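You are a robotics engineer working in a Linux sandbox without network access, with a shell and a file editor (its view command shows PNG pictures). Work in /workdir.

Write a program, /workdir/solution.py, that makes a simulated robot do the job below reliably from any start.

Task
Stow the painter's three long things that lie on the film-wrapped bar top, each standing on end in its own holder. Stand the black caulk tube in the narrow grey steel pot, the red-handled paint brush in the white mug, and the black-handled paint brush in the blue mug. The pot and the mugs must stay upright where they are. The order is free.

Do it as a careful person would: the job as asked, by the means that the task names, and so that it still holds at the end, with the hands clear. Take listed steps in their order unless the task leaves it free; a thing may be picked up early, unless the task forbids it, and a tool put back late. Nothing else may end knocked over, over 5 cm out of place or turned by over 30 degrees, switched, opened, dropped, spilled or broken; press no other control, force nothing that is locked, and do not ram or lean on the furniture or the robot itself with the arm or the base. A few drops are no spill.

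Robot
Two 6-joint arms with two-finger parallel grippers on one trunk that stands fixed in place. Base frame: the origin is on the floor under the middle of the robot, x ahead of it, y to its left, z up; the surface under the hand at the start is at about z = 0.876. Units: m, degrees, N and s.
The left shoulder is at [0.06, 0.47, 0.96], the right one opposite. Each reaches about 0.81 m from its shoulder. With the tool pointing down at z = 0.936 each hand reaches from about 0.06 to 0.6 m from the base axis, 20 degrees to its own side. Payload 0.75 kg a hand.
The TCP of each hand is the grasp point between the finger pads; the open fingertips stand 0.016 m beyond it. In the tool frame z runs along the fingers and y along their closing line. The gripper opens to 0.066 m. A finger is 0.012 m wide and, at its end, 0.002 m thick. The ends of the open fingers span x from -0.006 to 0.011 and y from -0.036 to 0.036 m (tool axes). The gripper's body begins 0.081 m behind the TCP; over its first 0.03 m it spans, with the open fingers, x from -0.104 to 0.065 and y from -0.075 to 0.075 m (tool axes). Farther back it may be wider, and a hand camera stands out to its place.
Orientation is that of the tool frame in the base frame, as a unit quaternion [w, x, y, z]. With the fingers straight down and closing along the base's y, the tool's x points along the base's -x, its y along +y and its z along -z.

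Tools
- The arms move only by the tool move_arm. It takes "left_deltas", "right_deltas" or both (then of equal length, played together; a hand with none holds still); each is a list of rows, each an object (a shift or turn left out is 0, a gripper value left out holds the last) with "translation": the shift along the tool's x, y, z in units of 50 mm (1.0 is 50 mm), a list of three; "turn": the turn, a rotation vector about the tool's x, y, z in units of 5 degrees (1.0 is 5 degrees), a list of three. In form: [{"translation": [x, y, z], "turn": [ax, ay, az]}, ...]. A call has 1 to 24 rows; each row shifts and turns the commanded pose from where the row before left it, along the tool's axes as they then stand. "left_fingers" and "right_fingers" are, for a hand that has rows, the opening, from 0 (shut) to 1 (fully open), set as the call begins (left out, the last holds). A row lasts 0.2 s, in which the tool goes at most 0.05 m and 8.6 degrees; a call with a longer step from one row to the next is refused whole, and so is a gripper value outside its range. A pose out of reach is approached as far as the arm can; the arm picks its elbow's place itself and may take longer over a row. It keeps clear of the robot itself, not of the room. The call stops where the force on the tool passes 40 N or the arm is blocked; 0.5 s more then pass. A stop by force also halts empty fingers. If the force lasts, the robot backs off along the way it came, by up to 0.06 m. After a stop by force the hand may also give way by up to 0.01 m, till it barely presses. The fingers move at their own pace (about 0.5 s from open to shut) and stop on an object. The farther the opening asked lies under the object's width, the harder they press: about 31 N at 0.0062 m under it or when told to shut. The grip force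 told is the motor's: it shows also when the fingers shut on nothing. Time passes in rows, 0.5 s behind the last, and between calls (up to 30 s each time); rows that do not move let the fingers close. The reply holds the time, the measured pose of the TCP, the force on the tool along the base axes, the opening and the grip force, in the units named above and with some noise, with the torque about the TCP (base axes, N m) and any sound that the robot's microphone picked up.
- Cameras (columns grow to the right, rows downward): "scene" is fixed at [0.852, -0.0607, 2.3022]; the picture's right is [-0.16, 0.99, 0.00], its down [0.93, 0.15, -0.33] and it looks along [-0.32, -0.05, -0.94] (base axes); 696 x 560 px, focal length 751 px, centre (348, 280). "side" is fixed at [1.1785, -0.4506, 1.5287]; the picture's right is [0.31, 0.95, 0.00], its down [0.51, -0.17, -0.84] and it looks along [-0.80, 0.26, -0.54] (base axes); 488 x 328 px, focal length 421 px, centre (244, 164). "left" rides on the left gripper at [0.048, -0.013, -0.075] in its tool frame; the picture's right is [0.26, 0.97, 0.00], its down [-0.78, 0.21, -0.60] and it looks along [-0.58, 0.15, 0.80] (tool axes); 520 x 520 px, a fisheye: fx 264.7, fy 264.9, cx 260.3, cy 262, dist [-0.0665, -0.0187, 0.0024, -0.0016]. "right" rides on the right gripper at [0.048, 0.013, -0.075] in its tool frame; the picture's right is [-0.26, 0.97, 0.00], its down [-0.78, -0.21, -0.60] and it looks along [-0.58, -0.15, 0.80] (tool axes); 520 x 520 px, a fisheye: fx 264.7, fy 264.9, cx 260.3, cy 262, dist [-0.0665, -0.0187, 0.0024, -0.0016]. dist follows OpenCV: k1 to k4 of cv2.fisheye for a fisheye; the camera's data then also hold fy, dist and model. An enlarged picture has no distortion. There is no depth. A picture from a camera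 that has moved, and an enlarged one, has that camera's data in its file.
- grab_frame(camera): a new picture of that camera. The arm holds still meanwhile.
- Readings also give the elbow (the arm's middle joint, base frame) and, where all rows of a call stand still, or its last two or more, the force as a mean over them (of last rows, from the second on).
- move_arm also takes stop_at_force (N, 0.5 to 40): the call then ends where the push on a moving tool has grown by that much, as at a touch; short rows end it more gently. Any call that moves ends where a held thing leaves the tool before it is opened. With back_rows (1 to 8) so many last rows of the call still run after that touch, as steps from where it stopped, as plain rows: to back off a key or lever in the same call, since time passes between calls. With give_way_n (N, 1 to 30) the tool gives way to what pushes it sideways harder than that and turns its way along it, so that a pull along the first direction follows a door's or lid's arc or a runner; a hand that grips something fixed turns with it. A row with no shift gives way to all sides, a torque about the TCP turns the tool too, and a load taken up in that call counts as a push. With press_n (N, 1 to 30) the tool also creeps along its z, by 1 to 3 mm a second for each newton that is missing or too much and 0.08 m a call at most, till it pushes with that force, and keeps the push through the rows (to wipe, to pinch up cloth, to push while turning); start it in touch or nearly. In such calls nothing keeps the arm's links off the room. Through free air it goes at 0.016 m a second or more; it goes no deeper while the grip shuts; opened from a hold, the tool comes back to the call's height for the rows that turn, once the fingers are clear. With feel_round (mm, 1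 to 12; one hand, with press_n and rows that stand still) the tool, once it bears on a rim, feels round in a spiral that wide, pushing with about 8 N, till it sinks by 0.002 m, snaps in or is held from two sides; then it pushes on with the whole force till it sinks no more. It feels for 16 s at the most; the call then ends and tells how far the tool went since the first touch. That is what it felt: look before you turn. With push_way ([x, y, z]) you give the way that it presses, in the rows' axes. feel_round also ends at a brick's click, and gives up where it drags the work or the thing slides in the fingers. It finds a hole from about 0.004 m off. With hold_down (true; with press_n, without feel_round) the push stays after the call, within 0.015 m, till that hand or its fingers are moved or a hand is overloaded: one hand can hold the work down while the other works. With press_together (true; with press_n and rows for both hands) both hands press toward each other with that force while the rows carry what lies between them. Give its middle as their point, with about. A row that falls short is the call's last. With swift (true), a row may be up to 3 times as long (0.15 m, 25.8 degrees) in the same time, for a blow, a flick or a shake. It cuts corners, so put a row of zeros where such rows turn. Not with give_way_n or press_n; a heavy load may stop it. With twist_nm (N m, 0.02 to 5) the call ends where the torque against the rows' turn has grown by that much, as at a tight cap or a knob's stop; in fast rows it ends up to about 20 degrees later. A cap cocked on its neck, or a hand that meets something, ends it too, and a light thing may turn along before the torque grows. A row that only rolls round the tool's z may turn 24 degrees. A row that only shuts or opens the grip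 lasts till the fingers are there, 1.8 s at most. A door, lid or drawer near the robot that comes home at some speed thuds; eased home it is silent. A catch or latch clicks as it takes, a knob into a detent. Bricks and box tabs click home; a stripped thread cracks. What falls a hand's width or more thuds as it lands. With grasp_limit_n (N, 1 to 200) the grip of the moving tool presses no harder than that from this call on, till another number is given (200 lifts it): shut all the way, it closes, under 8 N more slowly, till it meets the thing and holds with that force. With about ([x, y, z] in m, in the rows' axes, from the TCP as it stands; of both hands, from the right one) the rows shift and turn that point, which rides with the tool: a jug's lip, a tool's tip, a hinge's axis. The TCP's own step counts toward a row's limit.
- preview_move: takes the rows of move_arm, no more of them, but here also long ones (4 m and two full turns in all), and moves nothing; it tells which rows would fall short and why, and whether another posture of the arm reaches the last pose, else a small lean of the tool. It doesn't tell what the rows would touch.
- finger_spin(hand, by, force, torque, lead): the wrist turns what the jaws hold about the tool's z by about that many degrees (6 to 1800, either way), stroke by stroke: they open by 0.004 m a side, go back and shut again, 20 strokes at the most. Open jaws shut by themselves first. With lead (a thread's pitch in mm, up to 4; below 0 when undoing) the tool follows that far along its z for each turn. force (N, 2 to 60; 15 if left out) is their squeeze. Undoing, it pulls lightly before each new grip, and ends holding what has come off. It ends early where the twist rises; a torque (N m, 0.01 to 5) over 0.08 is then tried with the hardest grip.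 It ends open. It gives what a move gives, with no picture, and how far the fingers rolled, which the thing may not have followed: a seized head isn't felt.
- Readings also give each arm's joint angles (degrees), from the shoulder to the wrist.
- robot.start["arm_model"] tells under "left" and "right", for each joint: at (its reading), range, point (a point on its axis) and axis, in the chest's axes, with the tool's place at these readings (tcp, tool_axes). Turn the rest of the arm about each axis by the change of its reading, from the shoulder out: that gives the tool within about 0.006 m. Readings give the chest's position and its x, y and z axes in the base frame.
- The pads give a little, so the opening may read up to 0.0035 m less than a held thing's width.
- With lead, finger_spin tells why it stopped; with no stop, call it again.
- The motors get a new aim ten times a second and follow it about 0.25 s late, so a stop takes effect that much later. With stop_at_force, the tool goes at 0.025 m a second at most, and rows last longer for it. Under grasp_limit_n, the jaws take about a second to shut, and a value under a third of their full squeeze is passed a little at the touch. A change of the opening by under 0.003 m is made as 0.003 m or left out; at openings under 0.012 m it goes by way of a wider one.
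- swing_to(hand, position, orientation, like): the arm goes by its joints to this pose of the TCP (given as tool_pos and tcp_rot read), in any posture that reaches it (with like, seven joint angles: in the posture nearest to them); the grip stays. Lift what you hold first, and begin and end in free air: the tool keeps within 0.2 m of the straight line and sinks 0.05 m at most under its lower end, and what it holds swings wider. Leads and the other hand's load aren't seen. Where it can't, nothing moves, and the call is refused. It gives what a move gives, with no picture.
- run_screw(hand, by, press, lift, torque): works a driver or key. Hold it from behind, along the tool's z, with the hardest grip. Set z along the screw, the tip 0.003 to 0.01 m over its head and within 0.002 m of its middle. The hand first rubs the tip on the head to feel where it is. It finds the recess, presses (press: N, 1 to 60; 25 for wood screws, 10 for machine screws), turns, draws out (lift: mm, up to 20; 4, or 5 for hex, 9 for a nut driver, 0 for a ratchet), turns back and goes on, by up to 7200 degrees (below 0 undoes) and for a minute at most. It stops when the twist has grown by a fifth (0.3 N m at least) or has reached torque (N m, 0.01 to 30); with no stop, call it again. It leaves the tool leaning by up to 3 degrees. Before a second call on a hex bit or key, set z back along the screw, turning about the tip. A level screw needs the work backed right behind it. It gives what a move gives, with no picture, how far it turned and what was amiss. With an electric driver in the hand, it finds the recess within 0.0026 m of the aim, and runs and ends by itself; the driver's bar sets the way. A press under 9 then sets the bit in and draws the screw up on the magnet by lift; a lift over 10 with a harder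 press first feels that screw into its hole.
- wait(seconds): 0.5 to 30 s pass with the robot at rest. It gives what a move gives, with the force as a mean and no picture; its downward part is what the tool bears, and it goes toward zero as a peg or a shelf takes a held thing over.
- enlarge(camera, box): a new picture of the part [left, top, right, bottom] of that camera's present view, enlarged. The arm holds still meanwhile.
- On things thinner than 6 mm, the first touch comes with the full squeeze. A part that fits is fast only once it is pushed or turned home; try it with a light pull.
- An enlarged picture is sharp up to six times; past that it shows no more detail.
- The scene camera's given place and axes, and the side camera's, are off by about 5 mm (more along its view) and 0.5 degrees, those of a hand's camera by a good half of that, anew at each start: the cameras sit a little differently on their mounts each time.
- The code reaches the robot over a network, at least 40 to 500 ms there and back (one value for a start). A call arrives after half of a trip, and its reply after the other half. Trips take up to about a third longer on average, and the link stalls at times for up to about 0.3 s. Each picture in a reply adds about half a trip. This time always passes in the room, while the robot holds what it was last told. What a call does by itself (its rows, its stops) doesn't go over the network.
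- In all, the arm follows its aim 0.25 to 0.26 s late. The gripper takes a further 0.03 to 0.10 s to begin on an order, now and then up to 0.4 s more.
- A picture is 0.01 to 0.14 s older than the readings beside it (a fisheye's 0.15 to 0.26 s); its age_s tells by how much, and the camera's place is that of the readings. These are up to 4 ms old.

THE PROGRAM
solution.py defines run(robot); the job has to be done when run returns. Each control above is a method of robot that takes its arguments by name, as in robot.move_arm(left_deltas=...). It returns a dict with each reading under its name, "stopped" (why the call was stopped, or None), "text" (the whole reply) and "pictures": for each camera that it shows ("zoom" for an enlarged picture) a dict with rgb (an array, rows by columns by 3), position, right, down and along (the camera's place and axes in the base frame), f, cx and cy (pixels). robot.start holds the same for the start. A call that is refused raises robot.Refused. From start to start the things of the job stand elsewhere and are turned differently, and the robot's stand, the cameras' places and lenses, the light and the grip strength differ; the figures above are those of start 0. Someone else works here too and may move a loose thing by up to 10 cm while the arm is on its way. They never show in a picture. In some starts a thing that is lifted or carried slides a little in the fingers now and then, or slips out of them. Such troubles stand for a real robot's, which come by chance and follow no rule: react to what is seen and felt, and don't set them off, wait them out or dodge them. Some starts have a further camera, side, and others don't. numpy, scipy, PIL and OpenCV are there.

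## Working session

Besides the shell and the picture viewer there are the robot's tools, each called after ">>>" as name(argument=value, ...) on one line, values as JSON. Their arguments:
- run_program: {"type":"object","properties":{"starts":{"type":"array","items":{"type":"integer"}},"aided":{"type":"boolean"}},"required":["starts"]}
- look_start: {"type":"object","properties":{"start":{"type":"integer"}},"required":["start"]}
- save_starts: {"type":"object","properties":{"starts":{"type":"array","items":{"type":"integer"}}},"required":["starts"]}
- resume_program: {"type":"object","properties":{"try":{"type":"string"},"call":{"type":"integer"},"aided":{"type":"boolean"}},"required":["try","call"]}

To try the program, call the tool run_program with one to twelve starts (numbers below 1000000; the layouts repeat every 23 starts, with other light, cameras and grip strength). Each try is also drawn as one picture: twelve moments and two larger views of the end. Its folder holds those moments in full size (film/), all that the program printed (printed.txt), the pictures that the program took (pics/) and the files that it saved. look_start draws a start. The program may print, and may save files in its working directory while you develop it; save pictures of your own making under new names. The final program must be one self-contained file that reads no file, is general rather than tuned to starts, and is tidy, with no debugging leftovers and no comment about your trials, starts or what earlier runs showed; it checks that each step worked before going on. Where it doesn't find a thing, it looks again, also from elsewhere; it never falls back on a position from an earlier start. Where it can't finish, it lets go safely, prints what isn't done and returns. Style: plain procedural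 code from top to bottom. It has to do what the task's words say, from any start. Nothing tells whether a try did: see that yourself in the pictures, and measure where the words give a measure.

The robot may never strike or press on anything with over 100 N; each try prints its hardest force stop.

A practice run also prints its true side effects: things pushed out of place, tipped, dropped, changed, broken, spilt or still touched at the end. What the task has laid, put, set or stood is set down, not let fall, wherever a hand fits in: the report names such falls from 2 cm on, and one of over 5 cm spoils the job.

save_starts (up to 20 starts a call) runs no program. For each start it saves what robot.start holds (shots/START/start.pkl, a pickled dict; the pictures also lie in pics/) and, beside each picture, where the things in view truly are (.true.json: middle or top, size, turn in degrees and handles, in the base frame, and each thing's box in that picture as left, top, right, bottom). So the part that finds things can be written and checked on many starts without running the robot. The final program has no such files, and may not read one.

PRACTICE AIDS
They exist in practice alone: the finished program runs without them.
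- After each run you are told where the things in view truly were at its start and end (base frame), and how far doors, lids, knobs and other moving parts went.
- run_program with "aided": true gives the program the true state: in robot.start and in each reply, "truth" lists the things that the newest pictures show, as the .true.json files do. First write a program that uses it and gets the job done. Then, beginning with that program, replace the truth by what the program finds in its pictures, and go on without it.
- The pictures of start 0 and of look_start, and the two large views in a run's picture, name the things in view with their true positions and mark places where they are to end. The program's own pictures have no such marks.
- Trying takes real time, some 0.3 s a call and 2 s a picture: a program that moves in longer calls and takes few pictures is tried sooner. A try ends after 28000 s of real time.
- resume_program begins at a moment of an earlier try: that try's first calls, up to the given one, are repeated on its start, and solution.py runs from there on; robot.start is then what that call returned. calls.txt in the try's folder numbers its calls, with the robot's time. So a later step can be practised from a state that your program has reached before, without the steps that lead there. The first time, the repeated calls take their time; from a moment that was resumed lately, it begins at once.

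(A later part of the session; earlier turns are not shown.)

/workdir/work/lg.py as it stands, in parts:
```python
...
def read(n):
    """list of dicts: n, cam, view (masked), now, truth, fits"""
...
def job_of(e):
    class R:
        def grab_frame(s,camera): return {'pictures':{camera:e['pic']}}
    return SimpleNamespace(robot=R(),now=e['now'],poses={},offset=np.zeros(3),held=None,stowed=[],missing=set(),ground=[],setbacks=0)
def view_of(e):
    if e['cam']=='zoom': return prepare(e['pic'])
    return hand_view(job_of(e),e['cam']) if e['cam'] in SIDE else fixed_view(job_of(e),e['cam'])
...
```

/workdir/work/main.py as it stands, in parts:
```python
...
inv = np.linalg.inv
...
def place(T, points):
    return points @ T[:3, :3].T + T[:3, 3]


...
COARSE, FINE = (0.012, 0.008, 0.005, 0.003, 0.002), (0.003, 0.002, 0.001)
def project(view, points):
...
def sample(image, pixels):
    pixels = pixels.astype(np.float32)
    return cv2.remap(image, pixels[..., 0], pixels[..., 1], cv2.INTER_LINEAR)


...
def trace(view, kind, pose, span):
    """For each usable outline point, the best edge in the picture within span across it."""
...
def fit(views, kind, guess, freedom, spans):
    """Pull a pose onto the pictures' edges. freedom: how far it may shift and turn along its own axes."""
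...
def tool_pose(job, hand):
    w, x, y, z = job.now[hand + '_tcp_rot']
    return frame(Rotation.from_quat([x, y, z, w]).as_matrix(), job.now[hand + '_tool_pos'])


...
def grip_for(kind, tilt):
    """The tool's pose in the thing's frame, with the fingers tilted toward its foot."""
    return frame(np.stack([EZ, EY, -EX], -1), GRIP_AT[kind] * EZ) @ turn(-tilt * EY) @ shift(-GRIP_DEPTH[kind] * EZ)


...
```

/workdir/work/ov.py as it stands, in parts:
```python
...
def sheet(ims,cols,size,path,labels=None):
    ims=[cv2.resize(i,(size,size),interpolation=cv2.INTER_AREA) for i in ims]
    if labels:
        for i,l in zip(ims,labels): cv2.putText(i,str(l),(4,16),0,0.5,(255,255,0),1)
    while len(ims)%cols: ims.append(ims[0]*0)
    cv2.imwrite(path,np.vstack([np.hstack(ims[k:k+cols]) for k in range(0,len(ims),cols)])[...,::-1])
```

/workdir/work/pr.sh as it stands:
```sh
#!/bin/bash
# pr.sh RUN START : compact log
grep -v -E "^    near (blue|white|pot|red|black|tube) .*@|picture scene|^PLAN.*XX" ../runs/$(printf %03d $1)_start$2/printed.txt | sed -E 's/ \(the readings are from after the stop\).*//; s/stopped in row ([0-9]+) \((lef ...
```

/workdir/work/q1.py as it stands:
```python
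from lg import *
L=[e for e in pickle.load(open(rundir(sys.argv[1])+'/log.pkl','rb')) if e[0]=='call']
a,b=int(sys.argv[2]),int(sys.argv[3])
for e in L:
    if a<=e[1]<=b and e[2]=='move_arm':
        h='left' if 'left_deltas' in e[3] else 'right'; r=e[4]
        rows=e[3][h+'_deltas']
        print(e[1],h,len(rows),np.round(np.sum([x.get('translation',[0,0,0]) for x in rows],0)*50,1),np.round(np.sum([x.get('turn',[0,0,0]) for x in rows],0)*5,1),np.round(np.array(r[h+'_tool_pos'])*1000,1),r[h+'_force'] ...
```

```bash
cd /workdir/work; ./pr.sh 20 112 | sed -n 1,122p | cut -c1-220; python3 q1.py 20:112 318 340 | cut -c1-260
```

```text
    bar blue 0.87 [602.,68.,977.] ax[-0.033,-0.003,0.999]
    bar white 0.87 [492.,314.,977.] ax[-0.01,-0.011,1.]
    bar pot 0.73 [572.,-322.,975.] ax[0.017,-0.023,1.]
    bar tube 0.68 [491.,-207.,902.] ax[0.002,-0.997,-0.072]
    bar red 0.90 [478.,113.,892.] ax[0.08,0.997,0.019]
    bar black 0.64 [383.,-60.,891.] ax[-0.162,-0.986,0.036]
    broom 0.60 [649.,236.,968.] ax[0.657,-0.143,-0.74]
PLAN tube cost 0.53 right tilt 15
  #6 picture right
    near tube 0.54 [491.,-212.,907.] ax[0.025,-0.995,-0.1]
  #9 picture right
    near tube 0.49 [491.,-215.,903.] ax[0.011,-1.,0.002]
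  #11 picture right
    near tube 0.49 [490.,-215.,906.] ax[0.004,-1.,-0.017]
    offset [-0.2,-3.9,0.]
    CREEP short -0.5 Fz 6 z 906.9
    EASE z 906.9 Fz 6
  #16 t31 right rows 4 {'right_fingers': 0} pos [490.7,-215.,906.6] F [1.,0.,7.] w 0.0460  
  #22 picture right
    ring 0.73    foot 0.84    held tube True 0.38/0.33 tcp in thing [-3.5,-0.6,117.8] tilt 9.8 side -0.3 foot [494.9,-332.9,1030.7] ax [0.05,-0.077,0.996]
  #25 picture right
    near pot 0.84 [565.,-329.,969.] ax[0.036,-0.022,0.999]
    near pot 0.82 [565.,-329.,967.] ax[0.032,-0.017,0.999]
    CREEP short 2.9 Fz 2 z 1117.2
  #34 picture right
    in_place (0.09799999999999999, 0.2) True n 17 median 0.34 mm
    SIGHT 0.72 holder [565.,-331.,967.] ax[0.032,-0.016,0.999] moved [-0.9,-0.8,-1.4] foot in holder [1.3,1.8,132.3] ax [-0.01,-0.009,1.]
    in_place (-0.001, 0.011) True n 16 median 0.44 mm
    CREEP short 0.3 Fz 1 z 1097.2
  #41 picture right
    in_place (0.09799999999999999, 0.2) True n 16 median 0.19 mm
    SIGHT 0.70 holder [566.,-331.,968.] ax[0.032,-0.016,0.999] moved [-0.4,0.1,0.5] foot in holder [0.7,-0.9,111.8] ax [0.001,0.003,1.]
    in_place (-0.001, 0.011) True n 16 median 0.59 mm
    CREEP short -3.5 Fz -3 z 1067.0
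  #52 picture right
    in_place (0.09799999999999999, 0.2) False n 20 median 2.09 mm
    SIGHT 0.19 holder [564.,-333.,968.] ax[0.032,-0.017,0.999] moved [-2.3,-1.3,-0.] foot in holder [2.,1.6,81.7] ax [0.002,0.003,1.]
    CREEP short -0.3 Fz -13 z 1125.7
Setback: the caulk tube did not go into the steel pot.
  #63 picture right
    ring 0.83    foot 0.68    held tube True 0.37/0.29 tcp in thing [-4.2,-0.4,118.2] tilt 16.9 side -0.8 foot [511.2,-354.2,1030.1] ax [-0.084,0.103,0.991]
Setback: the caulk tube moved in the fingers.
  #67 picture right
    ring 0.90    foot 0.75    held tube True 0.34/0.27 tcp in thing [-4.9,-0.3,117.7] tilt 17.3 side -0.3 foot [506.3,-349.3,1026.6] ax [-0.012,-0.009,1.]
  #70 picture right
    near pot 0.70 [573.,-340.,970.] ax[0.086,-0.113,0.99]
  #72 picture right
    near pot 0.71 [572.,-339.,970.] ax[0.094,-0.108,0.99]
    CREEP short -4.8 Fz 2 z 1110.6
  #80 picture right
    in_place (0.09799999999999999, 0.2) True n 17 median 0.38 mm
    SIGHT 0.65 holder [573.,-340.,976.] ax[0.092,-0.108,0.99] moved [0.4,-0.2,-3.] foot in holder [1.8,-1.5,119.7] ax [0.012,0.002,1.]
    in_place (-0.001, 0.011) True n 16 median 0.33 mm
    CREEP short -7.6 Fz -1 z 1095.8
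  #84 picture right
    in_place (0.09799999999999999, 0.2) True n 18 median 0.23 mm
    SIGHT 0.65 holder [573.,-340.,975.] ax[0.089,-0.108,0.99] moved [-1.5,1.9,0.1] foot in holder [1.9,-1.7,105.] ax [0.008,0.007,1.]
    in_place (-0.001, 0.011) True n 14 median 0.22 mm
    CREEP short 6.0 Fz -4 z 1082.1
  #94 picture right
    in_place (0.09799999999999999, 0.2) True n 17 median 0.40 mm
    SIGHT 0.54 holder [573.,-339.,976.] ax[0.087,-0.1,0.991] moved [-1.2,2.3,0.4] foot in holder [1.6,-2.6,91.1] ax [0.,-0.013,1.]
    CREEP short 1.0 Fz 2 z 1042.7
  #102 picture right
    in_place (0.09799999999999999, 0.2) True n 16 median 0.20 mm
    SIGHT 0.55 holder [574.,-340.,975.] ax[0.086,-0.098,0.991] moved [-2.5,3.3,0.6] foot in holder [2.7,-2.6,51.3] ax [-0.002,-0.002,1.]
    CREEP short 12.5 Fz 16 z 993.9
    EASE z 994.1 Fz 2
  #115 t145 right rows 4 {'right_fingers': 1} pos [584.8,-350.1,994.3] F [-2.,-2.,-0.] w 0.0659  
  #118 picture right
    near pot 0.50 [573.,-333.,967.] ax[0.063,-0.025,0.998]
    STAND tube thing 0.72 foot [-0.3,-0.8,4.2] lean 1
    bar tube 0.24 [253.,500.,903.] ax[-0.005,1.,0.015]
PLAN black cost 3.61 right tilt 15
  #124 picture right
    near black 0.63 [378.,-62.,899.] ax[-0.15,-0.988,-0.024]
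  #127 picture right
    near black 0.61 [378.,-63.,899.] ax[-0.151,-0.988,-0.023]
  #129 picture right
    near black 0.53 [378.,-63.,900.] ax[-0.153,-0.988,-0.018]
    offset [-1.7,-3.9,0.]
    CREEP short 2.8 Fz 15 z 906.0
    EASE z 906.0 Fz 10
  #137 t181 right rows 4 {'right_fingers': 0} pos [380.1,-66.7,906.5] F [-6.,-7.,3.] w 0.0371  
  #138 t184 right rows 8 {} pos [366.5,-78.2,941.7] F [3.,4.,3.] w 0.0000 stopped in row 8 (right hand): the held thing left the tool; the commanded pose is now the measu
Setback: the black-handled brush slipped out of the fingers.
  #139 t186 right rows 4 {'right_fingers': 1} pos [366.8,-78.3,941.5] F [3.,4.,3.] w 0.0655  
    bar tube 0.24 [252.,505.,903.] ax[-0.003,1.,0.002]
    bar black 0.69 [371.,-74.,891.] ax[-0.146,-0.989,-0.013]
PLAN black cost 3.55 right tilt 15
  #146 picture right
    near black 0.64 [367.,-72.,900.] ax[-0.141,-0.99,-0.021]
  #149 picture right
    near black 0.61 [368.,-74.,900.] ax[-0.144,-0.99,-0.004]
  #151 picture right
    near black 0.49 [368.,-74.,900.] ax[-0.147,-0.989,-0.005]
    offset [-1.8,-4.2,0.]
    CREEP short 2.2 Fz 10 z 906.2
    EASE z 906.2 Fz 10
  #157 t217 right rows 4 {'right_fingers': 0} pos [370.3,-78.2,906.3] F [3.,3.,9.] w 0.0371  
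  #164 picture right
    held black True 0.28/0.28 tcp in thing [7.7,-0.1,179.1] tilt -8.3 side 0.5 foot [575.3,8.6,1001.1] ax [0.091,0.179,0.98]
Setback: the black-handled brush moved in the fingers.
  #167 picture right
    held black False 0.09/0.19 tcp in thing [7.7,-0.1,179.1] tilt -8.3 side 0.5 foot [575.3,8.6,1001.1] ax [0.091,0.179,0.98]
Setback: the black-handled brush is not seen where the fingers should hold it.
  #170 picture right
    held black False 0.05/0.18 tcp in thing [7.7,-0.1,179.1] tilt -8.3 side 0.5 foot [606.8,72.3,1015.4] ax [-0.085,-0.163,0.983]
Setback: the black-handled brush is not seen where the fingers should hold it.
  #173 picture right
    held black False 0.06/0.19 tcp in thing [7.7,-0.1,179.1] tilt -8.3 side 0.5 foot [606.3,69.7,1023.8] ax [-0.092,-0.165,0.982]
Setback: the black-handled brush is not seen where the fingers should hold it.
  #176 picture right
    held black False 0.05/0.18 tcp in thing [7.7,-0.1,179.1] tilt -8.3 side 0.5 foot [605.9,71.8,1023.1] ax [-0.098,-0.165,0.981]
Setback: the black-handled brush is not seen where the fingers should hold it.
  #179 picture right
    held black False 0.04/0.18 tcp in thing [7.7,-0.1,179.1] tilt -8.3 side 0.5 foot [610.3,69.7,1023.5] ax [-0.095,-0.166,0.982]
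Setback: the black-handled brush is not seen where the fingers should hold it.
    CREEP short 27.1 Fz 20 z 903.1
    EASE z 903.2 Fz 2
  #188 t281 right rows 4 {'right_fingers': 1} pos [437.3,-131.6,903.6] F [3.,1.,1.] w 0.0659  
    bar tube 0.23 [252.,506.,903.] ax[-0.003,1.,-0.006]
318 right 2 [-0.8 -0.  -2.9] [ 0. -0.  0.] [ 457.4 -154.8  904.4] [1.8, 1.1, 6.8] [0.0, -0.06, -0.04] [33.1, 28.8, 0.0, 80.1, 15.2, 64.7, -69.0] 
319 right 4 [0 0 0] [0 0 0] [ 454.3 -154.3  904.4] [-7.7, -4.8, 4.1] [0.01, 0.17, -0.06] [33.2, 28.7, 0.0, 80.4, 15.4, 65.0, -68.8] 
320 right 8 [ -7.   12.1 -60.2] [-0.  0. -0.] [ 441.2 -165.6  941.1] [-0.1, 0.7, -9.3] [0.24, -0.32, -0.11] [33.0, 24.9, 0.0, 79.1, 14.5, 72.3, -67.5] 
321 right 4 [ -6.3  -1.9 -22.5] [ 2.  -1.4  0. ] [ 443.8 -165.6  963.4] [1.5, 1.0, -7.1] [-0.13, -0.11, 0.02] [32.8, 22.8, 0.0, 78.3, 14.5, 72.8, -67.0] 
323 right 24 [   3.2 -224.2  -12.4] [  59.6   55.6 -106.4] [ 559.3   37.5 1195.8] [-14.0, -19.3, -4.5] [-0.04, 0.27, -0.35] [52.5, 38.4, 0.0, 40.8, -59.3, 30.4, -117.3] 
324 right 2 [ 1.3 -1.6 11.1] [ 1.   2.6 -4.5] [ 569.2   43.9 1196.1] [-12.8, -18.2, -2.4] [-0.07, 0.29, -0.33] [51.8, 41.3, 0.0, 37.5, -62.5, 27.8, -119.2] 
325 right 4 [-24.6  -0.5   8.2] [ 0.6 -1.6 -0.4] [ 575.5   47.2 1176.9] [0.3, 3.7, 4.6] [-0.04, 0.24, -0.37] [51.2, 42.3, 0.0, 38.9, -63.3, 25.9, -117.9] 
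332 right 24 [-117.6  230.9   18. ] [-80.3 -43.3  94.3] [ 451.5 -153.   941.3] [-17.4, -14.1, -4.5] [0.27, -0.33, 0.13] [42.2, 37.1, 0.0, 57.8, -8.2, 92.2, -49.8] 
333 right 1 [0 0 0] [0 0 0] [ 451.3 -153.5  941.5] [-16.8, -14.8, -3.6] [0.47, -0.21, 0.08] [42.2, 37.2, 0.0, 57.6, -8.2, 92.5, -49.5] 
334 right 4 [-5.7 -0.5 24.9] [-0.   0.2  0.5] [ 453.2 -152.3  920.8] [1.3, 2.1, 6.7] [0.03, 0.39, 0.0] [42.2, 38.0, 0.0, 60.1, -8.3, 88.9, -48.6] 
335 right 3 [-2.3  0.  11.8] [ 0. -0.  0.] [ 453.5 -152.2  908.7] [0.2, 2.1, 6.6] [-0.05, 0.36, -0.03] [42.2, 38.6, 0.0, 61.5, -8.3, 86.9, -48.2] 
336 right 3 [-2.2  0.3 11.8] [ 0.1  0.1 -0.2] [ 453.4 -152.6  901.6] [7.4, 8.3, 18.0] [-0.23, 0.84, -0.11] [42.2, 38.8, 0.0, 62.5, -8.4, 85.6, -48.0] 
337 right 2 [ 1.1 -0.  -5.9] [ 0. -0.  0.] [ 453.2 -152.7  901.7] [-9.5, -7.3, 5.1] [0.21, -0.11, 0.05] [42.2, 38.8, 0.0, 62.5, -8.4, 85.7, -48.0] 
338 right 2 [ 0.6 -0.  -2.9] [ 0. -0.  0.] [ 453.  -152.7  901.8] [-13.7, -12.9, -1.1] [0.39, -0.31, 0.07] [42.2, 38.8, 0.0, 62.5, -8.4, 85.9, -47.9] 
339 right 4 [0 0 0] [0 0 0] [ 454.  -153.1  902.2] [0.6, -0.1, -0.3] [-0.01, -0.04, 0.05] [42.2, 38.8, 0.0, 62.4, -8.5, 85.8, -47.9] 
340 right 13 [  -0.   -0. -110.] [ 0.  0. -0.] [ 453.7 -132.6 1009.2] [-21.1, -20.3, -9.3] [0.35, -0.2, 0.09] [43.8, 45.0, 0.0, 30.6, -9.0, 112.0, -49.9] 
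```

```bash
cd /workdir/work; cat lg.py | head -70; ls ../runs/020_start112/pics | head -150 | tr '\n' ' '
```

```text
import pickle,sys,glob
from ov import *
def rundir(n):
    n=str(n)
    if ':' in n:
        a,b=n.split(':'); return f'/workdir/runs/{int(a):03d}_start{b}'
    return glob.glob(f'/workdir/runs/{int(n):03d}_*')[0]
def read(n):
    """list of dicts: n, cam, view (masked), now, truth, fits"""
    L=pickle.load(open(rundir(n)+'/log.pkl','rb')); out=[]; now={}
    for e in L:
        if e[0]=='call':
            now={**now,**e[4]}
            for c,p in e[5].items():
                p=dict(p,rgb=cv2.imdecode(p['rgb'],1))
                out.append(dict(n=e[1],cam=c,pic=p,now=now,truth=e[4].get('truth'),fits=[]))
        elif out: out[-1]['fits'].append(e)
    return out
def job_of(e):
    class R:
        def grab_frame(s,camera): return {'pictures':{camera:e['pic']}}
    return SimpleNamespace(robot=R(),now=e['now'],poses={},offset=np.zeros(3),held=None,stowed=[],missing=set(),ground=[],setbacks=0)
def view_of(e):
    if e['cam']=='zoom': return prepare(e['pic'])
    return hand_view(job_of(e),e['cam']) if e['cam'] in SIDE else fixed_view(job_of(e),e['cam'])
if __name__=='__main__':
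    E=read(sys.argv[1]); want=[int(a) for a in sys.argv[4:]]
    ims=[];lab=[]
    for e in E:
        if (want and e['n'] not in want) or (not want and e['cam'] in ('scene','side')): continue
        ims.append(overlay(view_of(e),[(f[1],f[3],(0,255,0) if f[0]=='fit' else (255,0,255)) for f in e['fits']],2))
        lab.append(f"{e['n']} "+' '.join(f'{f[1]} {f[2]:.2f}' for f in e['fits']))
    sheet(ims,int(sys.argv[2]),int(sys.argv[3]),'a.png',lab)
000_left.json 000_left.png 000_right.json 000_right.png 000_scene.json 000_scene.png 000_side.json 000_side.png 004_scene.json 004_scene.png 007_scene.json 007_scene.png 008_right.json 008_right.png 011_right.json 011_right.png 014_right.json 014_right.png 024_scene.json 024_scene.png 028_right.json 028_right.png 029_zoom.json 029_zoom.png 030_scene.json 030_scene.png 031_right.json 031_right.png 032_zoom.json 032_zoom.png 042_right.json 042_right.png 043_zoom.json 043_zoom.png 050_right.json 050_right.png 051_zoom.json 051_zoom.png 063_right.json 063_right.png 064_zoom.json 064_zoom.png 074_scene.json 074_scene.png 076_right.json 076_right.png 077_zoom.json 077_zoom.png 078_scene.json 078_scene.png 080_right.json 080_right.png 081_zoom.json 081_zoom.png 082_scene.json 082_scene.png 083_right.json 083_right.png 085_right.json 085_right.png 086_zoom.json 086_zoom.png 095_right.json 095_right.png 096_zoom.json 096_zoom.png 099_right.json 099_right.png 100_zoom.json 100_zoom.png 111_right.json 111_right.png 112_zoom.json 112_zoom.png 120_right.json 120_right.png 121_zoom.json 121_zoom.png 139_right.json 139_right.png 142_scene.json 142_scene.png 145_scene.json 145_scene.png 146_right.json 146_right.png 149_right.json 149_right.png 151_right.json 151_right.png 168_scene.json 168_scene.png 170_scene.json 170_scene.png 171_right.json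 171_right.png 174_right.json 174_right.png 176_right.json 176_right.png 186_scene.json 186_scene.png 191_right.json 191_right.png 192_scene.json 192_scene.png 194_right.json 194_right.png 195_scene.json 195_scene.png 197_right.json 197_right.png 198_scene.json 198_scene.png 200_right.json 200_right.png 201_scene.json 201_scene.png 203_right.json 203_right.png 204_scene.json 204_scene.png 206_right.json 206_right.png 221_scene.json 221_scene.png 223_scene.json 223_scene.png 224_left.json 224_left.png 226_left.json 226_left.png 228_left.json 228_left.png 241_scene.json 241_scene.png 245_left.json 245_left.png 246_scene.json 246_scene.png 247_left.json 247_left.png 248_zoom.json 248_zoom.png 251_left.json 251_left.png 252_zoom.json 252_zoom.png 256_left.json 256_left.png 
```

```bash
cd /workdir/work; python3 lg.py 20:112 3 520 164 167 272 275 284 326
```

```text
(no output)
```

View /workdir/work/a.png

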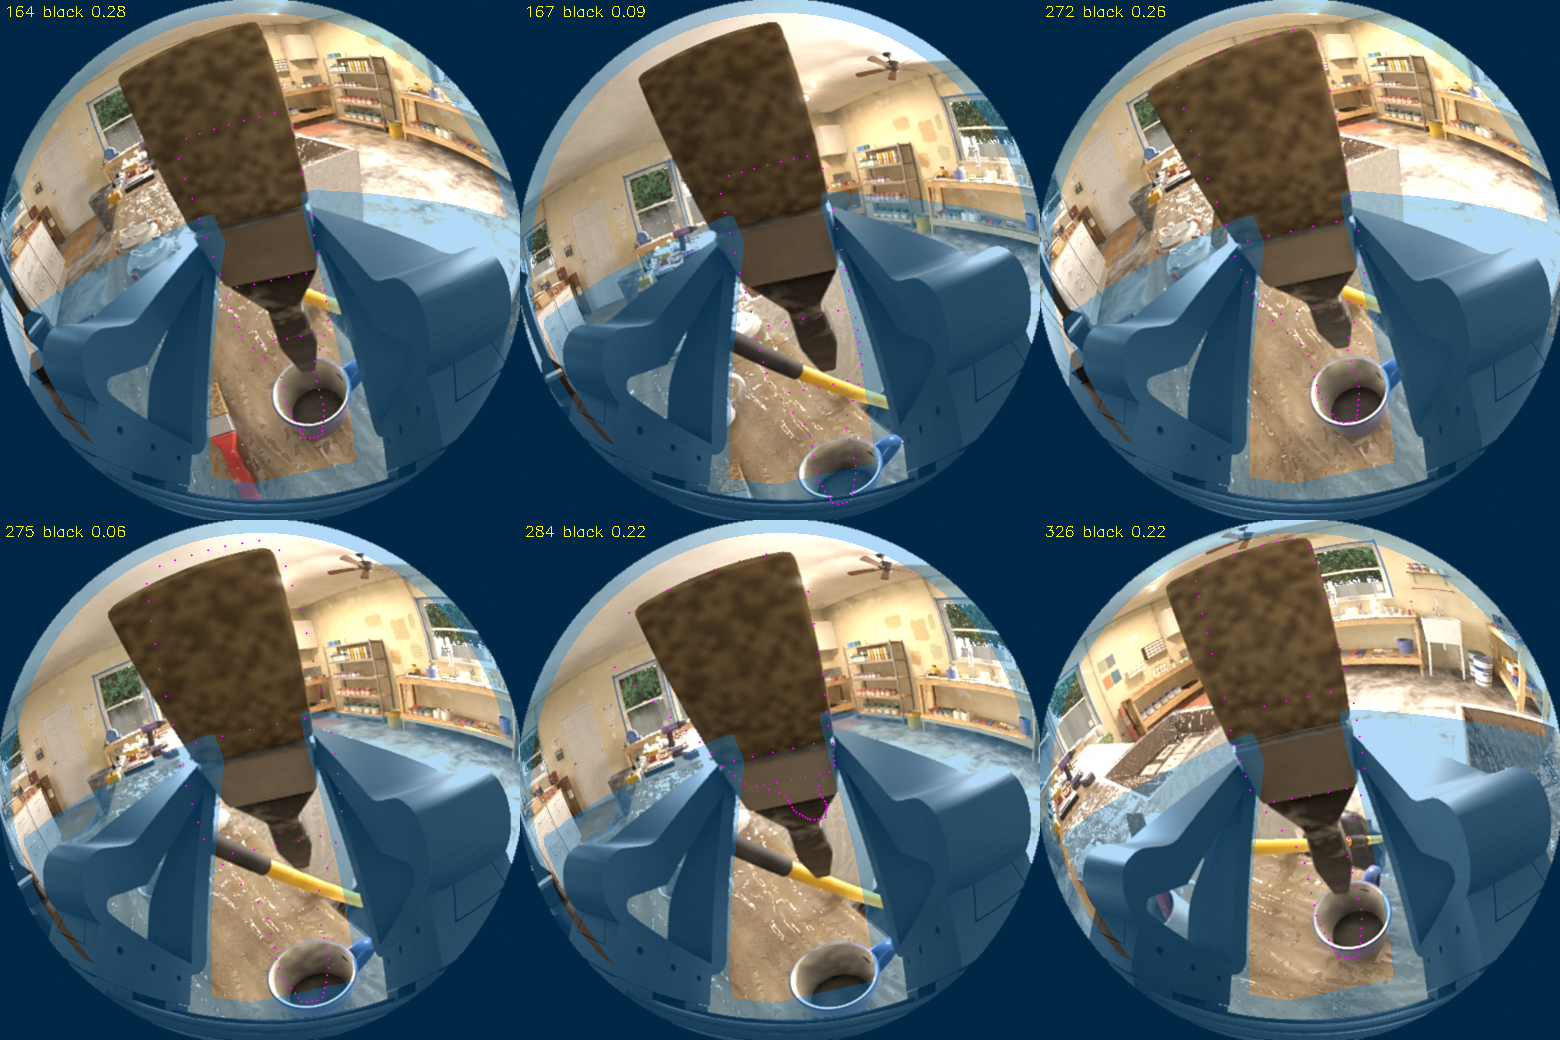

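```bash
cd /workdir/work; cat ov.py | head -60; cat > hb1.py <<'E'
from lg import *
E=read('20:112')
for e in E:
    if e['n'] in (164,167,272,275,284,326,373,388) :
        v=view_of(e); job=job_of(e); tool=tool_pose(job,'right')
        print(e['n'],[ (t.get('name'),) for t in e['truth']][:0])
        for tilt in (10,15,20):
            g=tool@inv(grip_for('black',np.radians(tilt)))
            s,p=fit([v],'black',g,np.array((0.004, 0.003, 0.008, 0.03, 0.08, 0.05)),COARSE)
            edge=trace(v,'black',p,0.002)
            hits = edge['strength'] * np.exp(-0.5 * (edge['offset'] / np.hypot(1.2, 0.0008 * edge['scale'])) ** 2)
            G=inv(p)@tool
            print('  ',tilt,round(s,2),'edge',round(hits.sum()/max(edge['usable'].sum(),0.4*len(hits)),2),'usable',edge['usable'].sum(),len(hits),np.round(G[:3,3]*1000,1),round(np.degrees(np.arcsin(-G[2,2])),1))
        for z in (0.05,0.1,0.15,0.19,0.21):
            px=project(v,place(g,np.array([[0.007,0,z]])))
            print('     z',z,np.round(px),np.round(sample(v['features'],px[None])[0,0],2))
E
OMP_NUM_THREADS=1 python3 hb1.py
```

```text
from main import *
def overlay(v,items,scale=3,box=None,edges=False,span=0.003):
    im=cv2.resize(v['rgb'],None,fx=scale,fy=scale,interpolation=cv2.INTER_CUBIC)
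    if 'clear' in v:
        m=cv2.resize(v['clear'],None,fx=scale,fy=scale,interpolation=cv2.INTER_NEAREST)<0.5
        im[m]=(im[m]*0.7+np.array([0,40,70])).astype(np.uint8)
    allp=[]
    for kind,pose,*c in items:
        _,at,n,_=drawn(v,kind,pose,lambda X:project(v,X))
        for a in at: cv2.circle(im,tuple(np.rint((a+0.5)*scale-0.5).astype(int).clip(-9999,9999).tolist()),2,c[0] if c else (0,255,0),-1)
        allp.append(at)
    if box=='auto':
        p=np.vstack(allp); c=(p.min(0)+p.max(0))/2; h=max((p.max(0)-p.min(0)).max()/2*1.2,20)
        M=np.array([[1,0,-(c[0]-h)*scale],[0,1,-(c[1]-h)*scale]]); im=cv2.warpAffine(im,M,(int(2*h*scale),)*2)
    return im
def sheet(ims,cols,size,path,labels=None):
    ims=[cv2.resize(i,(size,size),interpolation=cv2.INTER_AREA) for i in ims]
    if labels:
        for i,l in zip(ims,labels): cv2.putText(i,str(l),(4,16),0,0.5,(255,255,0),1)
    while len(ims)%cols: ims.append(ims[0]*0)
    cv2.imwrite(path,np.vstack([np.hstack(ims[k:k+cols]) for k in range(0,len(ims),cols)])[...,::-1])
164 []
   10 0.21 edge 0.72 usable 61 72 [  6.5   0.3 150.7] 12.0
   15 0.21 edge 0.72 usable 61 72 [  6.5   0.3 150.7] 12.0
   20 0.21 edge 0.72 usable 61 72 [  6.4   0.3 150.8] 12.1
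     z 0.05 [[296. 328.]] [ 0.35  0.13 -0.22]
     z 0.1 [[285. 300.]] [ 0.31  0.16 -0.25]
     z 0.15 [[263. 243.]] [ 0.63  0.18 -0.3 ]
     z 0.19 [[225. 153.]] [ 0.59  0.21 -0.42]
     z 0.21 [[198.  88.]] [ 0.48  0.24 -0.41]
167 []
   10 0.18 edge 0.7 usable 61 72 [  6.5  -0.  150.4] 10.8
   15 0.19 edge 0.74 usable 61 72 [6.700e+00 1.000e-01 1.505e+02] 11.5
   20 0.19 edge 0.74 usable 61 72 [6.700e+00 1.000e-01 1.505e+02] 11.5
     z 0.05 [[296. 329.]] [ 0.33  0.14 -0.22]
     z 0.1 [[285. 301.]] [ 0.3   0.13 -0.22]
     z 0.15 [[262. 245.]] [ 0.63  0.17 -0.26]
     z 0.19 [[225. 155.]] [ 0.51  0.22 -0.41]
     z 0.21 [[197.  90.]] [ 0.39  0.25 -0.44]
272 []
   10 0.25 edge 0.76 usable 60 72 [  6.3  -0.  153.9] 20.3
   15 0.25 edge 0.76 usable 60 72 [  6.4  -0.  153.9] 20.4
   20 0.25 edge 0.76 usable 60 72 [  6.3  -0.  153.8] 20.4
     z 0.05 [[296. 329.]] [ 0.52  0.11 -0.18]
     z 0.1 [[285. 300.]] [ 0.49  0.13 -0.21]
     z 0.15 [[262. 245.]] [ 0.7   0.17 -0.3 ]
     z 0.19 [[225. 154.]] [ 0.47  0.26 -0.43]
     z 0.21 [[197.  89.]] [ 0.64  0.23 -0.44]
275 []
   10 0.15 edge 0.62 usable 60 72 [  5.2  -0.  153.4] 18.0
   15 0.16 edge 0.62 usable 60 72 [  5.2   0.  153.4] 18.1
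   20 0.17 edge 0.62 usable 60 72 [  5.2   0.  153.4] 18.2
     z 0.05 [[296. 328.]] [ 0.43  0.18 -0.27]
     z 0.1 [[285. 300.]] [ 0.39  0.15 -0.25]
     z 0.15 [[263. 244.]] [ 0.69  0.16 -0.27]
     z 0.19 [[225. 154.]] [ 0.39  0.25 -0.44]
     z 0.21 [[198.  89.]] [ 0.56  0.24 -0.46]
284 []
   10 0.19 edge 0.76 usable 60 72 [  5.5   0.  154.7] 17.5
   15 0.19 edge 0.76 usable 60 72 [  5.5   0.  154.7] 17.5
   20 0.19 edge 0.76 usable 60 72 [  5.5   0.  154.7] 17.5
     z 0.05 [[296. 328.]] [ 0.45  0.15 -0.25]
     z 0.1 [[285. 300.]] [ 0.32  0.14 -0.25]
     z 0.15 [[262. 244.]] [ 0.67  0.16 -0.27]
     z 0.19 [[225. 154.]] [ 0.35  0.26 -0.43]
     z 0.21 [[197.  89.]] [ 0.54  0.23 -0.44]
326 []
   10 0.19 edge 0.69 usable 61 72 [  6.1  -0.2 149.1] 11.0
   15 0.19 edge 0.69 usable 61 72 [  6.1  -0.2 149.1] 11.0
   20 0.19 edge 0.69 usable 61 72 [  6.1  -0.2 149.1] 11.1
     z 0.05 [[296. 327.]] [ 0.37  0.14 -0.19]
     z 0.1 [[285. 299.]] [ 0.34  0.15 -0.22]
     z 0.15 [[262. 242.]] [ 0.64  0.17 -0.28]
     z 0.19 [[225. 152.]] [ 0.59  0.24 -0.4 ]
     z 0.21 [[197.  88.]] [ 0.57  0.22 -0.4 ]
373 []
   10 0.67 edge 0.78 usable 61 72 [  6.7  -0.  147.8] 3.5
   15 0.67 edge 0.78 usable 61 72 [  6.7  -0.  147.8] 3.5
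   20 0.67 edge 0.78 usable 61 72 [  6.7  -0.  147.8] 3.6
     z 0.05 [[296. 328.]] [ 0.36  0.12 -0.22]
     z 0.1 [[285. 299.]] [ 0.24  0.13 -0.2 ]
     z 0.15 [[262. 243.]] [ 0.52  0.13 -0.23]
     z 0.19 [[225. 153.]] [ 0.55  0.23 -0.42]
     z 0.21 [[197.  88.]] [ 0.56  0.22 -0.4 ]
388 []
   10 0.42 edge 0.8 usable 61 72 [  7.   -0.  147.7] 3.3
   15 0.42 edge 0.8 usable 61 72 [  7.   -0.  147.7] 3.4
   20 0.42 edge 0.8 usable 61 72 [  7.   -0.  147.8] 3.4
     z 0.05 [[296. 328.]] [ 0.32  0.13 -0.2 ]
     z 0.1 [[285. 300.]] [ 0.28  0.11 -0.2 ]
     z 0.15 [[262. 244.]] [ 0.53  0.1  -0.21]
     z 0.19 [[225. 153.]] [ 0.55  0.27 -0.44]
     z 0.21 [[198.  88.]] [ 0.53  0.24 -0.4 ]
```

```bash
cd /workdir/work; cat > tr1.py <<'E'
from lg import *
E=read(sys.argv[1])
for e in E:
    if e['truth'] and int(sys.argv[2])<=e['n']<=int(sys.argv[3]):
        print(e['n'],e['cam'],[(t['name'],np.round(t.get('middle',t.get('top',[0])),3).tolist()) for t in e['truth'] if 'mug' in t['name'] or 'brush' in t['name']])
E
python3 tr1.py 20:112 260 345 | cut -c1-250; python3 q1.py 20:112 266 300 | cut -c1-200
```

```text
269 scene [('sash brush', [0]), ('mug', [0.49, 0.307, 0.883]), ('paint brush', [0]), ('mug', [0.6, 0.06, 0.892]), ('mug', [0]), ('mug', [0])]
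272 right [('sash brush', [0]), ('mug', [0.49, 0.307, 0.883]), ('paint brush', [0]), ('mug', [0.6, 0.06, 0.892]), ('mug', [0]), ('mug', [0])]
273 scene [('sash brush', [0]), ('mug', [0.49, 0.307, 0.883]), ('paint brush', [0]), ('mug', [0.6, 0.06, 0.892]), ('mug', [0]), ('mug', [0])]
275 right [('sash brush', [0]), ('mug', [0.49, 0.307, 0.883]), ('paint brush', [0]), ('mug', [0.6, 0.06, 0.892]), ('mug', [0]), ('mug', [0])]
276 scene [('sash brush', [0]), ('mug', [0.49, 0.307, 0.883]), ('paint brush', [0]), ('mug', [0.6, 0.06, 0.892]), ('mug', [0]), ('mug', [0])]
278 right [('sash brush', [0]), ('mug', [0.49, 0.307, 0.883]), ('paint brush', [0]), ('mug', [0.6, 0.06, 0.892]), ('mug', [0]), ('mug', [0])]
279 scene [('sash brush', [0]), ('mug', [0.49, 0.307, 0.883]), ('paint brush', [0]), ('mug', [0.6, 0.06, 0.892]), ('mug', [0]), ('mug', [0])]
281 right [('sash brush', [0]), ('mug', [0.49, 0.307, 0.883]), ('paint brush', [0]), ('mug', [0.6, 0.06, 0.892]), ('mug', [0]), ('mug', [0])]
282 scene [('sash brush', [0]), ('mug', [0.49, 0.307, 0.883]), ('paint brush', [0]), ('mug', [0.6, 0.06, 0.892]), ('mug', [0]), ('mug', [0])]
284 right [('sash brush', [0]), ('mug', [0.49, 0.307, 0.883]), ('paint brush', [0]), ('mug', [0.6, 0.06, 0.892]), ('mug', [0]), ('mug', [0])]
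285 scene [('sash brush', [0]), ('mug', [0.49, 0.307, 0.883]), ('paint brush', [0]), ('mug', [0.6, 0.06, 0.892]), ('mug', [0]), ('mug', [0])]
302 scene [('sash brush', [0]), ('mug', [0.49, 0.307, 0.883]), ('paint brush', [0]), ('mug', [0.6, 0.06, 0.892]), ('mug', [0])]
305 scene [('sash brush', [0]), ('mug', [0.49, 0.307, 0.883]), ('paint brush', [0]), ('mug', [0.6, 0.06, 0.892]), ('mug', [0]), ('mug', [0])]
306 right [('sash brush', [0]), ('mug', [0.49, 0.307, 0.883]), ('paint brush', [0]), ('mug', [0.6, 0.06, 0.892]), ('mug', [0]), ('mug', [0])]
309 right [('sash brush', [0]), ('mug', [0.49, 0.307, 0.883]), ('paint brush', [0]), ('mug', [0.6, 0.06, 0.892]), ('mug', [0]), ('mug', [0])]
311 right [('sash brush', [0]), ('mug', [0.49, 0.307, 0.883]), ('paint brush', [0]), ('mug', [0.6, 0.06, 0.892]), ('mug', [0]), ('mug', [0])]
322 scene [('sash brush', [0]), ('mug', [0.49, 0.307, 0.883]), ('paint brush', [0]), ('mug', [0.6, 0.06, 0.892]), ('mug', [0]), ('mug', [0])]
326 right [('sash brush', [0]), ('mug', [0.49, 0.307, 0.883]), ('paint brush', [0]), ('mug', [0.6, 0.06, 0.892]), ('mug', [0]), ('mug', [0])]
327 scene [('sash brush', [0]), ('mug', [0.49, 0.307, 0.883]), ('paint brush', [0]), ('mug', [0.6, 0.06, 0.892]), ('mug', [0]), ('mug', [0])]
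328 scene [('sash brush', [0]), ('mug', [0.49, 0.307, 0.883]), ('paint brush', [0]), ('mug', [0.6, 0.06, 0.892]), ('mug', [0]), ('mug', [0])]
329 scene [('sash brush', [0]), ('mug', [0.49, 0.307, 0.883]), ('paint brush', [0]), ('mug', [0.6, 0.06, 0.892]), ('mug', [0]), ('mug', [0])]
330 scene [('sash brush', [0]), ('mug', [0.49, 0.307, 0.883]), ('paint brush', [0]), ('mug', [0.6, 0.06, 0.892]), ('mug', [0]), ('mug', [0])]
331 scene [('sash brush', [0]), ('mug', [0.49, 0.307, 0.883]), ('paint brush', [0]), ('mug', [0.6, 0.06, 0.892]), ('mug', [0]), ('mug', [0])]
342 scene [('sash brush', [0]), ('mug', [0.49, 0.307, 0.883]), ('paint brush', [0]), ('mug', [0.568, 0.053, 0.917]), ('mug', [0])]
343 side [('sash brush', [0]), ('mug', [0.49, 0.307, 0.883]), ('paint brush', [0]), ('mug', [0.568, 0.053, 0.917]), ('mug', [0])]
266 right 4 [0 0 0] [0 0 0] [ 433.  -127.5  903.7] [-5.2, -6.4, 5.4] [0.18, 0.16, 0.07] [48.2, 37.0, 0.0, 66.0, -14.4, 82.1, 110.4] 
267 right 8 [-19.2 -14.6 -56.9] [-0. -0. -0.] [ 422.2 -140.5  940.2] [0.6, 2.1, -9.2] [0.35, -0.25, 0.05] [48.2, 33.7, 0.0, 64.8, -14.5, 89.1, 109.2] 
268 right 4 [ -4.5   0.6 -23.2] [-2.6  1.1  0.1] [ 422.4 -138.6  963.6] [0.7, 0.8, -9.0] [0.27, -0.28, 0.08] [48.2, 31.3, 0.0, 64.3, -14.2, 89.4, 108.2] 
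270 right 22 [150.6 205.2 -29.2] [-44.6  87.   55.7] [ 585.3   24.6 1197.3] [-19.3, -14.0, -2.6] [-0.3, 0.03, 0.33] [35.8, 42.5, 0.0, 34.9, 63.5, 31.7, 118.4] 
271 right 4 [-25.6  -0.1  10.5] [ 0.1 -1.5  0.6] [ 589.6   32.7 1174.2] [-14.0, -10.4, -1.0] [-0.06, 0.13, 0.31] [36.2, 44.6, 0.0, 35.0, 65.0, 30.9, 116.6] 
274 right 9 [-8.1  1.8 11.5] [-0.9 16.8 -2.2] [ 595.7   46.5 1169.7] [-15.9, -17.2, 0.2] [0.0, -0.15, 0.31] [38.5, 46.8, 0.0, 42.8, 121.7, 24.4, 59.8] 
277 right 6 [ 4.9  1.  -1.6] [ 0.   0.2 -0. ] [ 594.4   47.8 1174.6] [-15.8, -17.7, 0.2] [0.1, -0.13, 0.32] [38.7, 46.7, 0.0, 41.8, 120.1, 23.9, 61.7] 
280 right 7 [-0.7  3.7 -3.2] [-0.1 -0.2 -0.1] [ 596.9   46.4 1171.5] [-17.7, -17.0, -0.4] [0.17, -0.12, 0.33] [38.3, 47.3, 0.0, 41.4, 119.5, 24.5, 61.8] 
283 right 7 [ 2.3 -0.1 -2.3] [-0.3  0.   0.4] [ 594.9   48.2 1170. ] [-16.2, -18.3, 0.3] [-0.01, -0.17, 0.36] [38.7, 46.9, 0.0, 42.5, 122.3, 24.3, 59.2] 
286 right 24 [  11.4 -136.2 -134.9] [  45.5    2.3 -128.7] [ 491.9  -72.2 1017.8] [16.5, 10.6, -3.1] [0.1, -0.03, -0.38] [29.2, 24.3, 0.0, 83.5, 65.8, 48.3, -36.3] 
287 right 12 [123.5 -30.2 -20.3] [  6.   25.6 -56.4] [ 447.2 -165.7  939.9] [5.0, 4.0, -7.7] [0.11, -0.24, -0.25] [26.1, 19.4, 0.0, 94.2, 38.4, 55.9, -82.4] 
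288 right 2 [ -6.1  -2.5 -10.4] [ 1.4 -0.4 -0.7] [ 448.9 -167.7  951.7] [12.1, 5.9, -3.8] [0.03, 0.27, 0.12] [25.9, 17.9, 0.0, 94.2, 38.1, 55.9, -82.5] 
289 right 3 [13.5 -0.3 20.7] [0.2 0.  0.1] [ 452.7 -166.9  946.5] [2.1, -0.9, 6.1] [-0.18, 0.29, 0.24] [25.9, 17.9, 0.0, 95.6, 39.5, 52.8, -84.9] 
290 right 3 [11.3  3.9 15.7] [-1.7  0.8  1. ] [ 450.5 -166.2  927.4] [1.8, 2.1, 4.0] [-0.12, 0.02, 0.09] [26.0, 19.9, 0.0, 96.3, 40.1, 52.2, -85.5] 
291 right 3 [7.  0.3 9.7] [ 0.  0. -0.] [ 450.  -165.9  915.7] [2.4, 0.8, 4.5] [-0.15, 0.28, 0.3] [26.0, 20.9, 0.0, 97.2, 41.1, 50.9, -87.1] 
292 right 3 [ 7.2 -0.2  9.6] [ 0.1 -0.1 -0. ] [ 450.3 -165.3  906.9] [1.3, 0.6, 7.9] [-0.27, 0.4, 0.26] [26.0, 21.7, 0.0, 97.8, 42.4, 49.6, -88.8] 
293 right 3 [7.8 0.1 9.2] [-0.1  0.4  0.2] [ 452.1 -164.2  906. ] [1.1, -2.5, 18.8] [-0.12, 0.78, 0.33] [25.9, 21.8, 0.0, 98.2, 43.5, 48.7, -89.6] 
294 right 3 [-3.8 -0.2 -5.1] [-0.  0.  0.] [ 452.1 -164.2  906. ] [-11.2, -4.2, 8.6] [0.13, 0.01, -0.26] [26.0, 21.8, 0.0, 98.0, 43.0, 48.8, -88.7] 
295 right 2 [-1.8 -0.1 -2.4] [ 0.  0. -0.] [ 452.  -164.2  906.1] [-5.5, -0.7, 6.5] [0.17, -0.06, -0.33] [26.1, 21.8, 0.0, 98.0, 42.9, 48.8, -88.6] 
296 right 2 [-1.8 -0.1 -2.4] [ 0.  0. -0.] [ 451.7 -164.6  906.1] [-7.1, -1.4, 3.4] [0.15, -0.15, -0.34] [26.1, 21.8, 0.0, 97.9, 42.5, 49.1, -88.2] 
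297 right 2 [-1.8 -0.1 -2.4] [ 0.  0. -0.] [ 451.2 -165.6  906.3] [-6.1, 0.1, 2.5] [0.1, -0.19, -0.33] [26.1, 21.8, 0.0, 97.7, 42.0, 49.5, -87.8] 
298 right 4 [0 0 0] [0 0 0] [ 452.  -166.1  906.3] [-4.0, -2.3, -1.7] [0.14, -0.23, -0.19] [26.0, 21.8, 0.0, 97.6, 41.9, 49.5, -87.6] 
299 right 13 [   0.   -0. -110.] [ 0. -0.  0.] [ 445.5 -228.2  976.8] [0.1, 1.5, -9.0] [0.14, -0.33, -0.24] [18.4, 12.4, 0.0, 96.9, 37.1, 63.7, -85.5] 
300 right 3 [ -9.1  -2.6 -16.5] [ 1.9 -0.9 -0.5] [ 447.7 -232.2  995.6] [0.5, 2.1, -8.8] [-0.01, -0.36, -0.16] [17.8, 10.4, 0.0, 96.2, 36.9, 64.4, -84.7] 
```

```bash
cd /workdir/work; ls -d ../runs/*/ | tr '\n' ' '; cat harness.py | head -120; cat > wb1.py <<'E'
from lg import *
import os
ims=[];lab=[]
for d in sorted(glob.glob('/workdir/runs/02[0]_*')+glob.glob('/workdir/runs/019_*')):
    for h in ('left','right'):
        im=cv2.imread(d+f'/pics/000_{h}.png')[...,::-1]
        ims.append(im.copy()); lab.append(os.path.basename(d)[4:]+' '+h)
sheet(ims,6,260,'a.png',lab)
E
python3 wb1.py
```

```text
../runs/003_start0/ ../runs/004_start0/ ../runs/005_start1/ ../runs/006_start1/ ../runs/007_start1/ ../runs/008_start2/ ../runs/009_start1/ ../runs/010_start1/ ../runs/011_start1/ ../runs/012_start1/ ../runs/012_start10/ ../runs/012_start4/ ../runs/013_start1/ ../runs/014_start1/ ../runs/014_start10/ ../runs/014_start4/ ../runs/015_start1/ ../runs/016_start4/ ../runs/017_start10/ ../runs/018_start101/ ../runs/018_start102/ ../runs/018_start103/ ../runs/018_start104/ ../runs/019_start1/ ../runs/019_start10/ ../runs/019_start101/ ../runs/019_start7/ ../runs/020_start105/ ../runs/020_start106/ ../runs/020_start107/ ../runs/020_start108/ ../runs/020_start109/ ../runs/020_start110/ ../runs/020_start111/ ../runs/020_start112/ 

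# ======================= development harness
import pickle as _pickle, traceback as _tb
_LOG = []
def _f(x, n=1): return np.array2string(np.round(np.asarray(x, float), n), separator=',', suppress_small=True).replace(' ', '')
def _pp(kind, p): return '%s ax%s' % (_f(key_point(kind, p) * 1000, 0), _f(p[:3, 2], 3))
class _R:
    def __init__(s, r): s.r, s.start, s.Refused, s.n, s.pic = r, r.start, r.Refused, 0, 0
    def __getattr__(s, name):
        def f(**kw):
            out = getattr(s.r, name)(**kw); s.n += 1
            _LOG.append(('call', s.n, name, kw, {k: v for k, v in out.items() if k != 'pictures'},
                         {c: {k: (cv2.imencode('.png', v)[1] if k == 'rgb' else v) for k, v in p.items()} for c, p in out.get('pictures', {}).items()}))
            if name == 'move_arm':
                h = 'left' if 'left_deltas' in kw else 'right'
                extra = {k: v for k, v in kw.items() if 'deltas' not in k}
                if extra or out['stopped'] or 'reach' in out['text'] or _VERBOSE:
                    print('  #%d t%.0f %s rows %d %s pos %s F %s w %.4f %s %s' % (s.n, out['time_s'], h, len(kw[h + '_deltas']), extra, _f(np.array(out[h + '_tool_pos']) * 1000), _f(out[h + '_force'], 0), out[h + '_width'], out['stopped'] or '', [l for l in out['text'].split('\n') if 'reach' in l] or ''))
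            elif name == 'grab_frame': print('  #%d picture %s' % (s.n, kw['camera']))
            return out
        return f
_VERBOSE = False
def _wrap(name, show):
    g = globals().get(name)
    if g is None: return
    def f(*a, **k):
        out = g(*a, **k)
        try: show(a, out)
        except Exception as e: print('show', name, repr(e))
        return out
    globals()[name] = f
def _s1(a, o):
    _LOG.append(('fit', a[1], o[0], o[1]))
    if 'dist' in a[0] or a[0]['f'] > 800 or a[4] > 0.01 or o[0] < 0.6 or np.linalg.norm((o[1] - a[2])[:2, 3]) > 0.006: print('    near %s %.2f %s' % (a[1], o[0], _pp(a[1], o[1])))
_wrap('search_near', _s1)
_QUIET = [0]
_wrap('search_bar', lambda a, o: print('    bar %s %.2f %s' % (a[1], o[0], _pp(a[1], o[1]))))
_wrap('find_broom', lambda a, o: print('    broom %.2f %s' % (o[0], _pp('broom', o[1]))))
def _s2(a, o):
    job, kind = a[0], a[0].held; g = job.grip; p = job.poses[kind]; sc = likeness(a[2], kind, p); _LOG.append(('held', kind, sc, p))
    print('    held %s %s %.2f/%.2f tcp in thing %s tilt %.1f side %.1f foot %s ax %s' % (kind, o, sc, _LAST[-1][0], _f(g[:3, 3] * 1000), np.degrees(np.arcsin(-g[2, 2])), np.degrees(np.arcsin(g[2, 1])), _f(p[:3, 3] * 1000), _f(p[:3, 2], 3)))
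_wrap('see_held', _s2)
_LAST = []
_wrap('best_fit', lambda a, o: _LAST.append(o))
def _s5(a, o):
    e = trace(a[0], a[1], a[2], 0.004); near = (e['points'][:, 2] > a[3][0]) & (e['points'][:, 2] < a[3][1]) & (e['strength'] > 0.5)
    print('    in_place', a[3], o, 'n %d median %.2f mm' % (near.sum(), 1000 * np.median(np.abs(e['offset'] / e['scale'])[near]) if near.any() else 0))
_wrap('in_place', _s5)
_wrap('find_ring', lambda a, o: print('    ring %.2f' % o[0], end=''))
_wrap('find_foot', lambda a, o: print('    foot %.2f' % o[0], end=''))
_wrap('ease', lambda a, o: print('    EASE z %.1f Fz %.0f' % (a[0].now[a[1] + '_tool_pos'][2] * 1000, a[0].now[a[1] + '_force'][2])))
_wrap('creep', lambda a, o: print('    CREEP short %.1f Fz %.0f z %.1f' % (o * 1000, a[0].now[a[1] + '_force'][2], a[0].now[a[1] + '_tool_pos'][2] * 1000)))
_wrap('best_grip', lambda a, o: a[0].held or print('PLAN %s cost %.2f %s tilt %.0f' % (a[1], o[0], o[1], np.degrees(np.arcsin(-o[2][2, 2])))))
_wrap('correct_scene', lambda a, o: print('    offset', _f(a[0].offset * 1000)))
_HV = []
_wrap('holder_view', lambda a, o: _HV.append(a))
def _s4(a, o):
    if not _HV or a[3][0] < 0: return
    job, hand = _HV[-1][:2]; kind = job.held; sc, o = _LAST[-1]; p = held_pose(job, hand); rel = inv(o) @ p
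    _LOG.append(('held', kind, 0, p)); _LOG.append(('fit', HOME[kind], sc, o))
    print('    SIGHT %.2f holder %s moved %s foot in holder %s ax %s' % (sc, _pp(HOME[kind], o), _f((key_point(HOME[kind], o) - key_point(HOME[kind], _HV[-1][3])) * 1000), _f(rel[:3, 3] * 1000), _f(rel[:3, 2], 3)))
_wrap('in_place', _s4)
def _s3(a, o):
    kind = a[1]; _LOG.append(('held', kind, *o)); rel = inv(a[2]) @ o[1]
    print('    STAND', kind, 'thing %.2f foot %s lean %.0f' % (o[0], _f(rel[:3, 3] * 1000), np.degrees(np.arccos(rel[2, 2]))))
_wrap('find_standing', _s3)
_run = run
def run(robot):
    _LOG.append(('call', 0, 'start', {}, {k: v for k, v in robot.start.items() if k != 'pictures'}, {}))
    try: _run(_R(robot))
    except Exception: print(_tb.format_exc())
    finally:
        for e in _LOG[::-1]:
            if e[0] == 'call' and e[4].get('truth'):
                for t in e[4]['truth']:
                    if 'tilt' in t: print('END', t['name'], t['centre'], 'tilt', t['tilt'], t['foot_top_z'])
                break
        _pickle.dump(_LOG, open('log.pkl', 'wb'))
```

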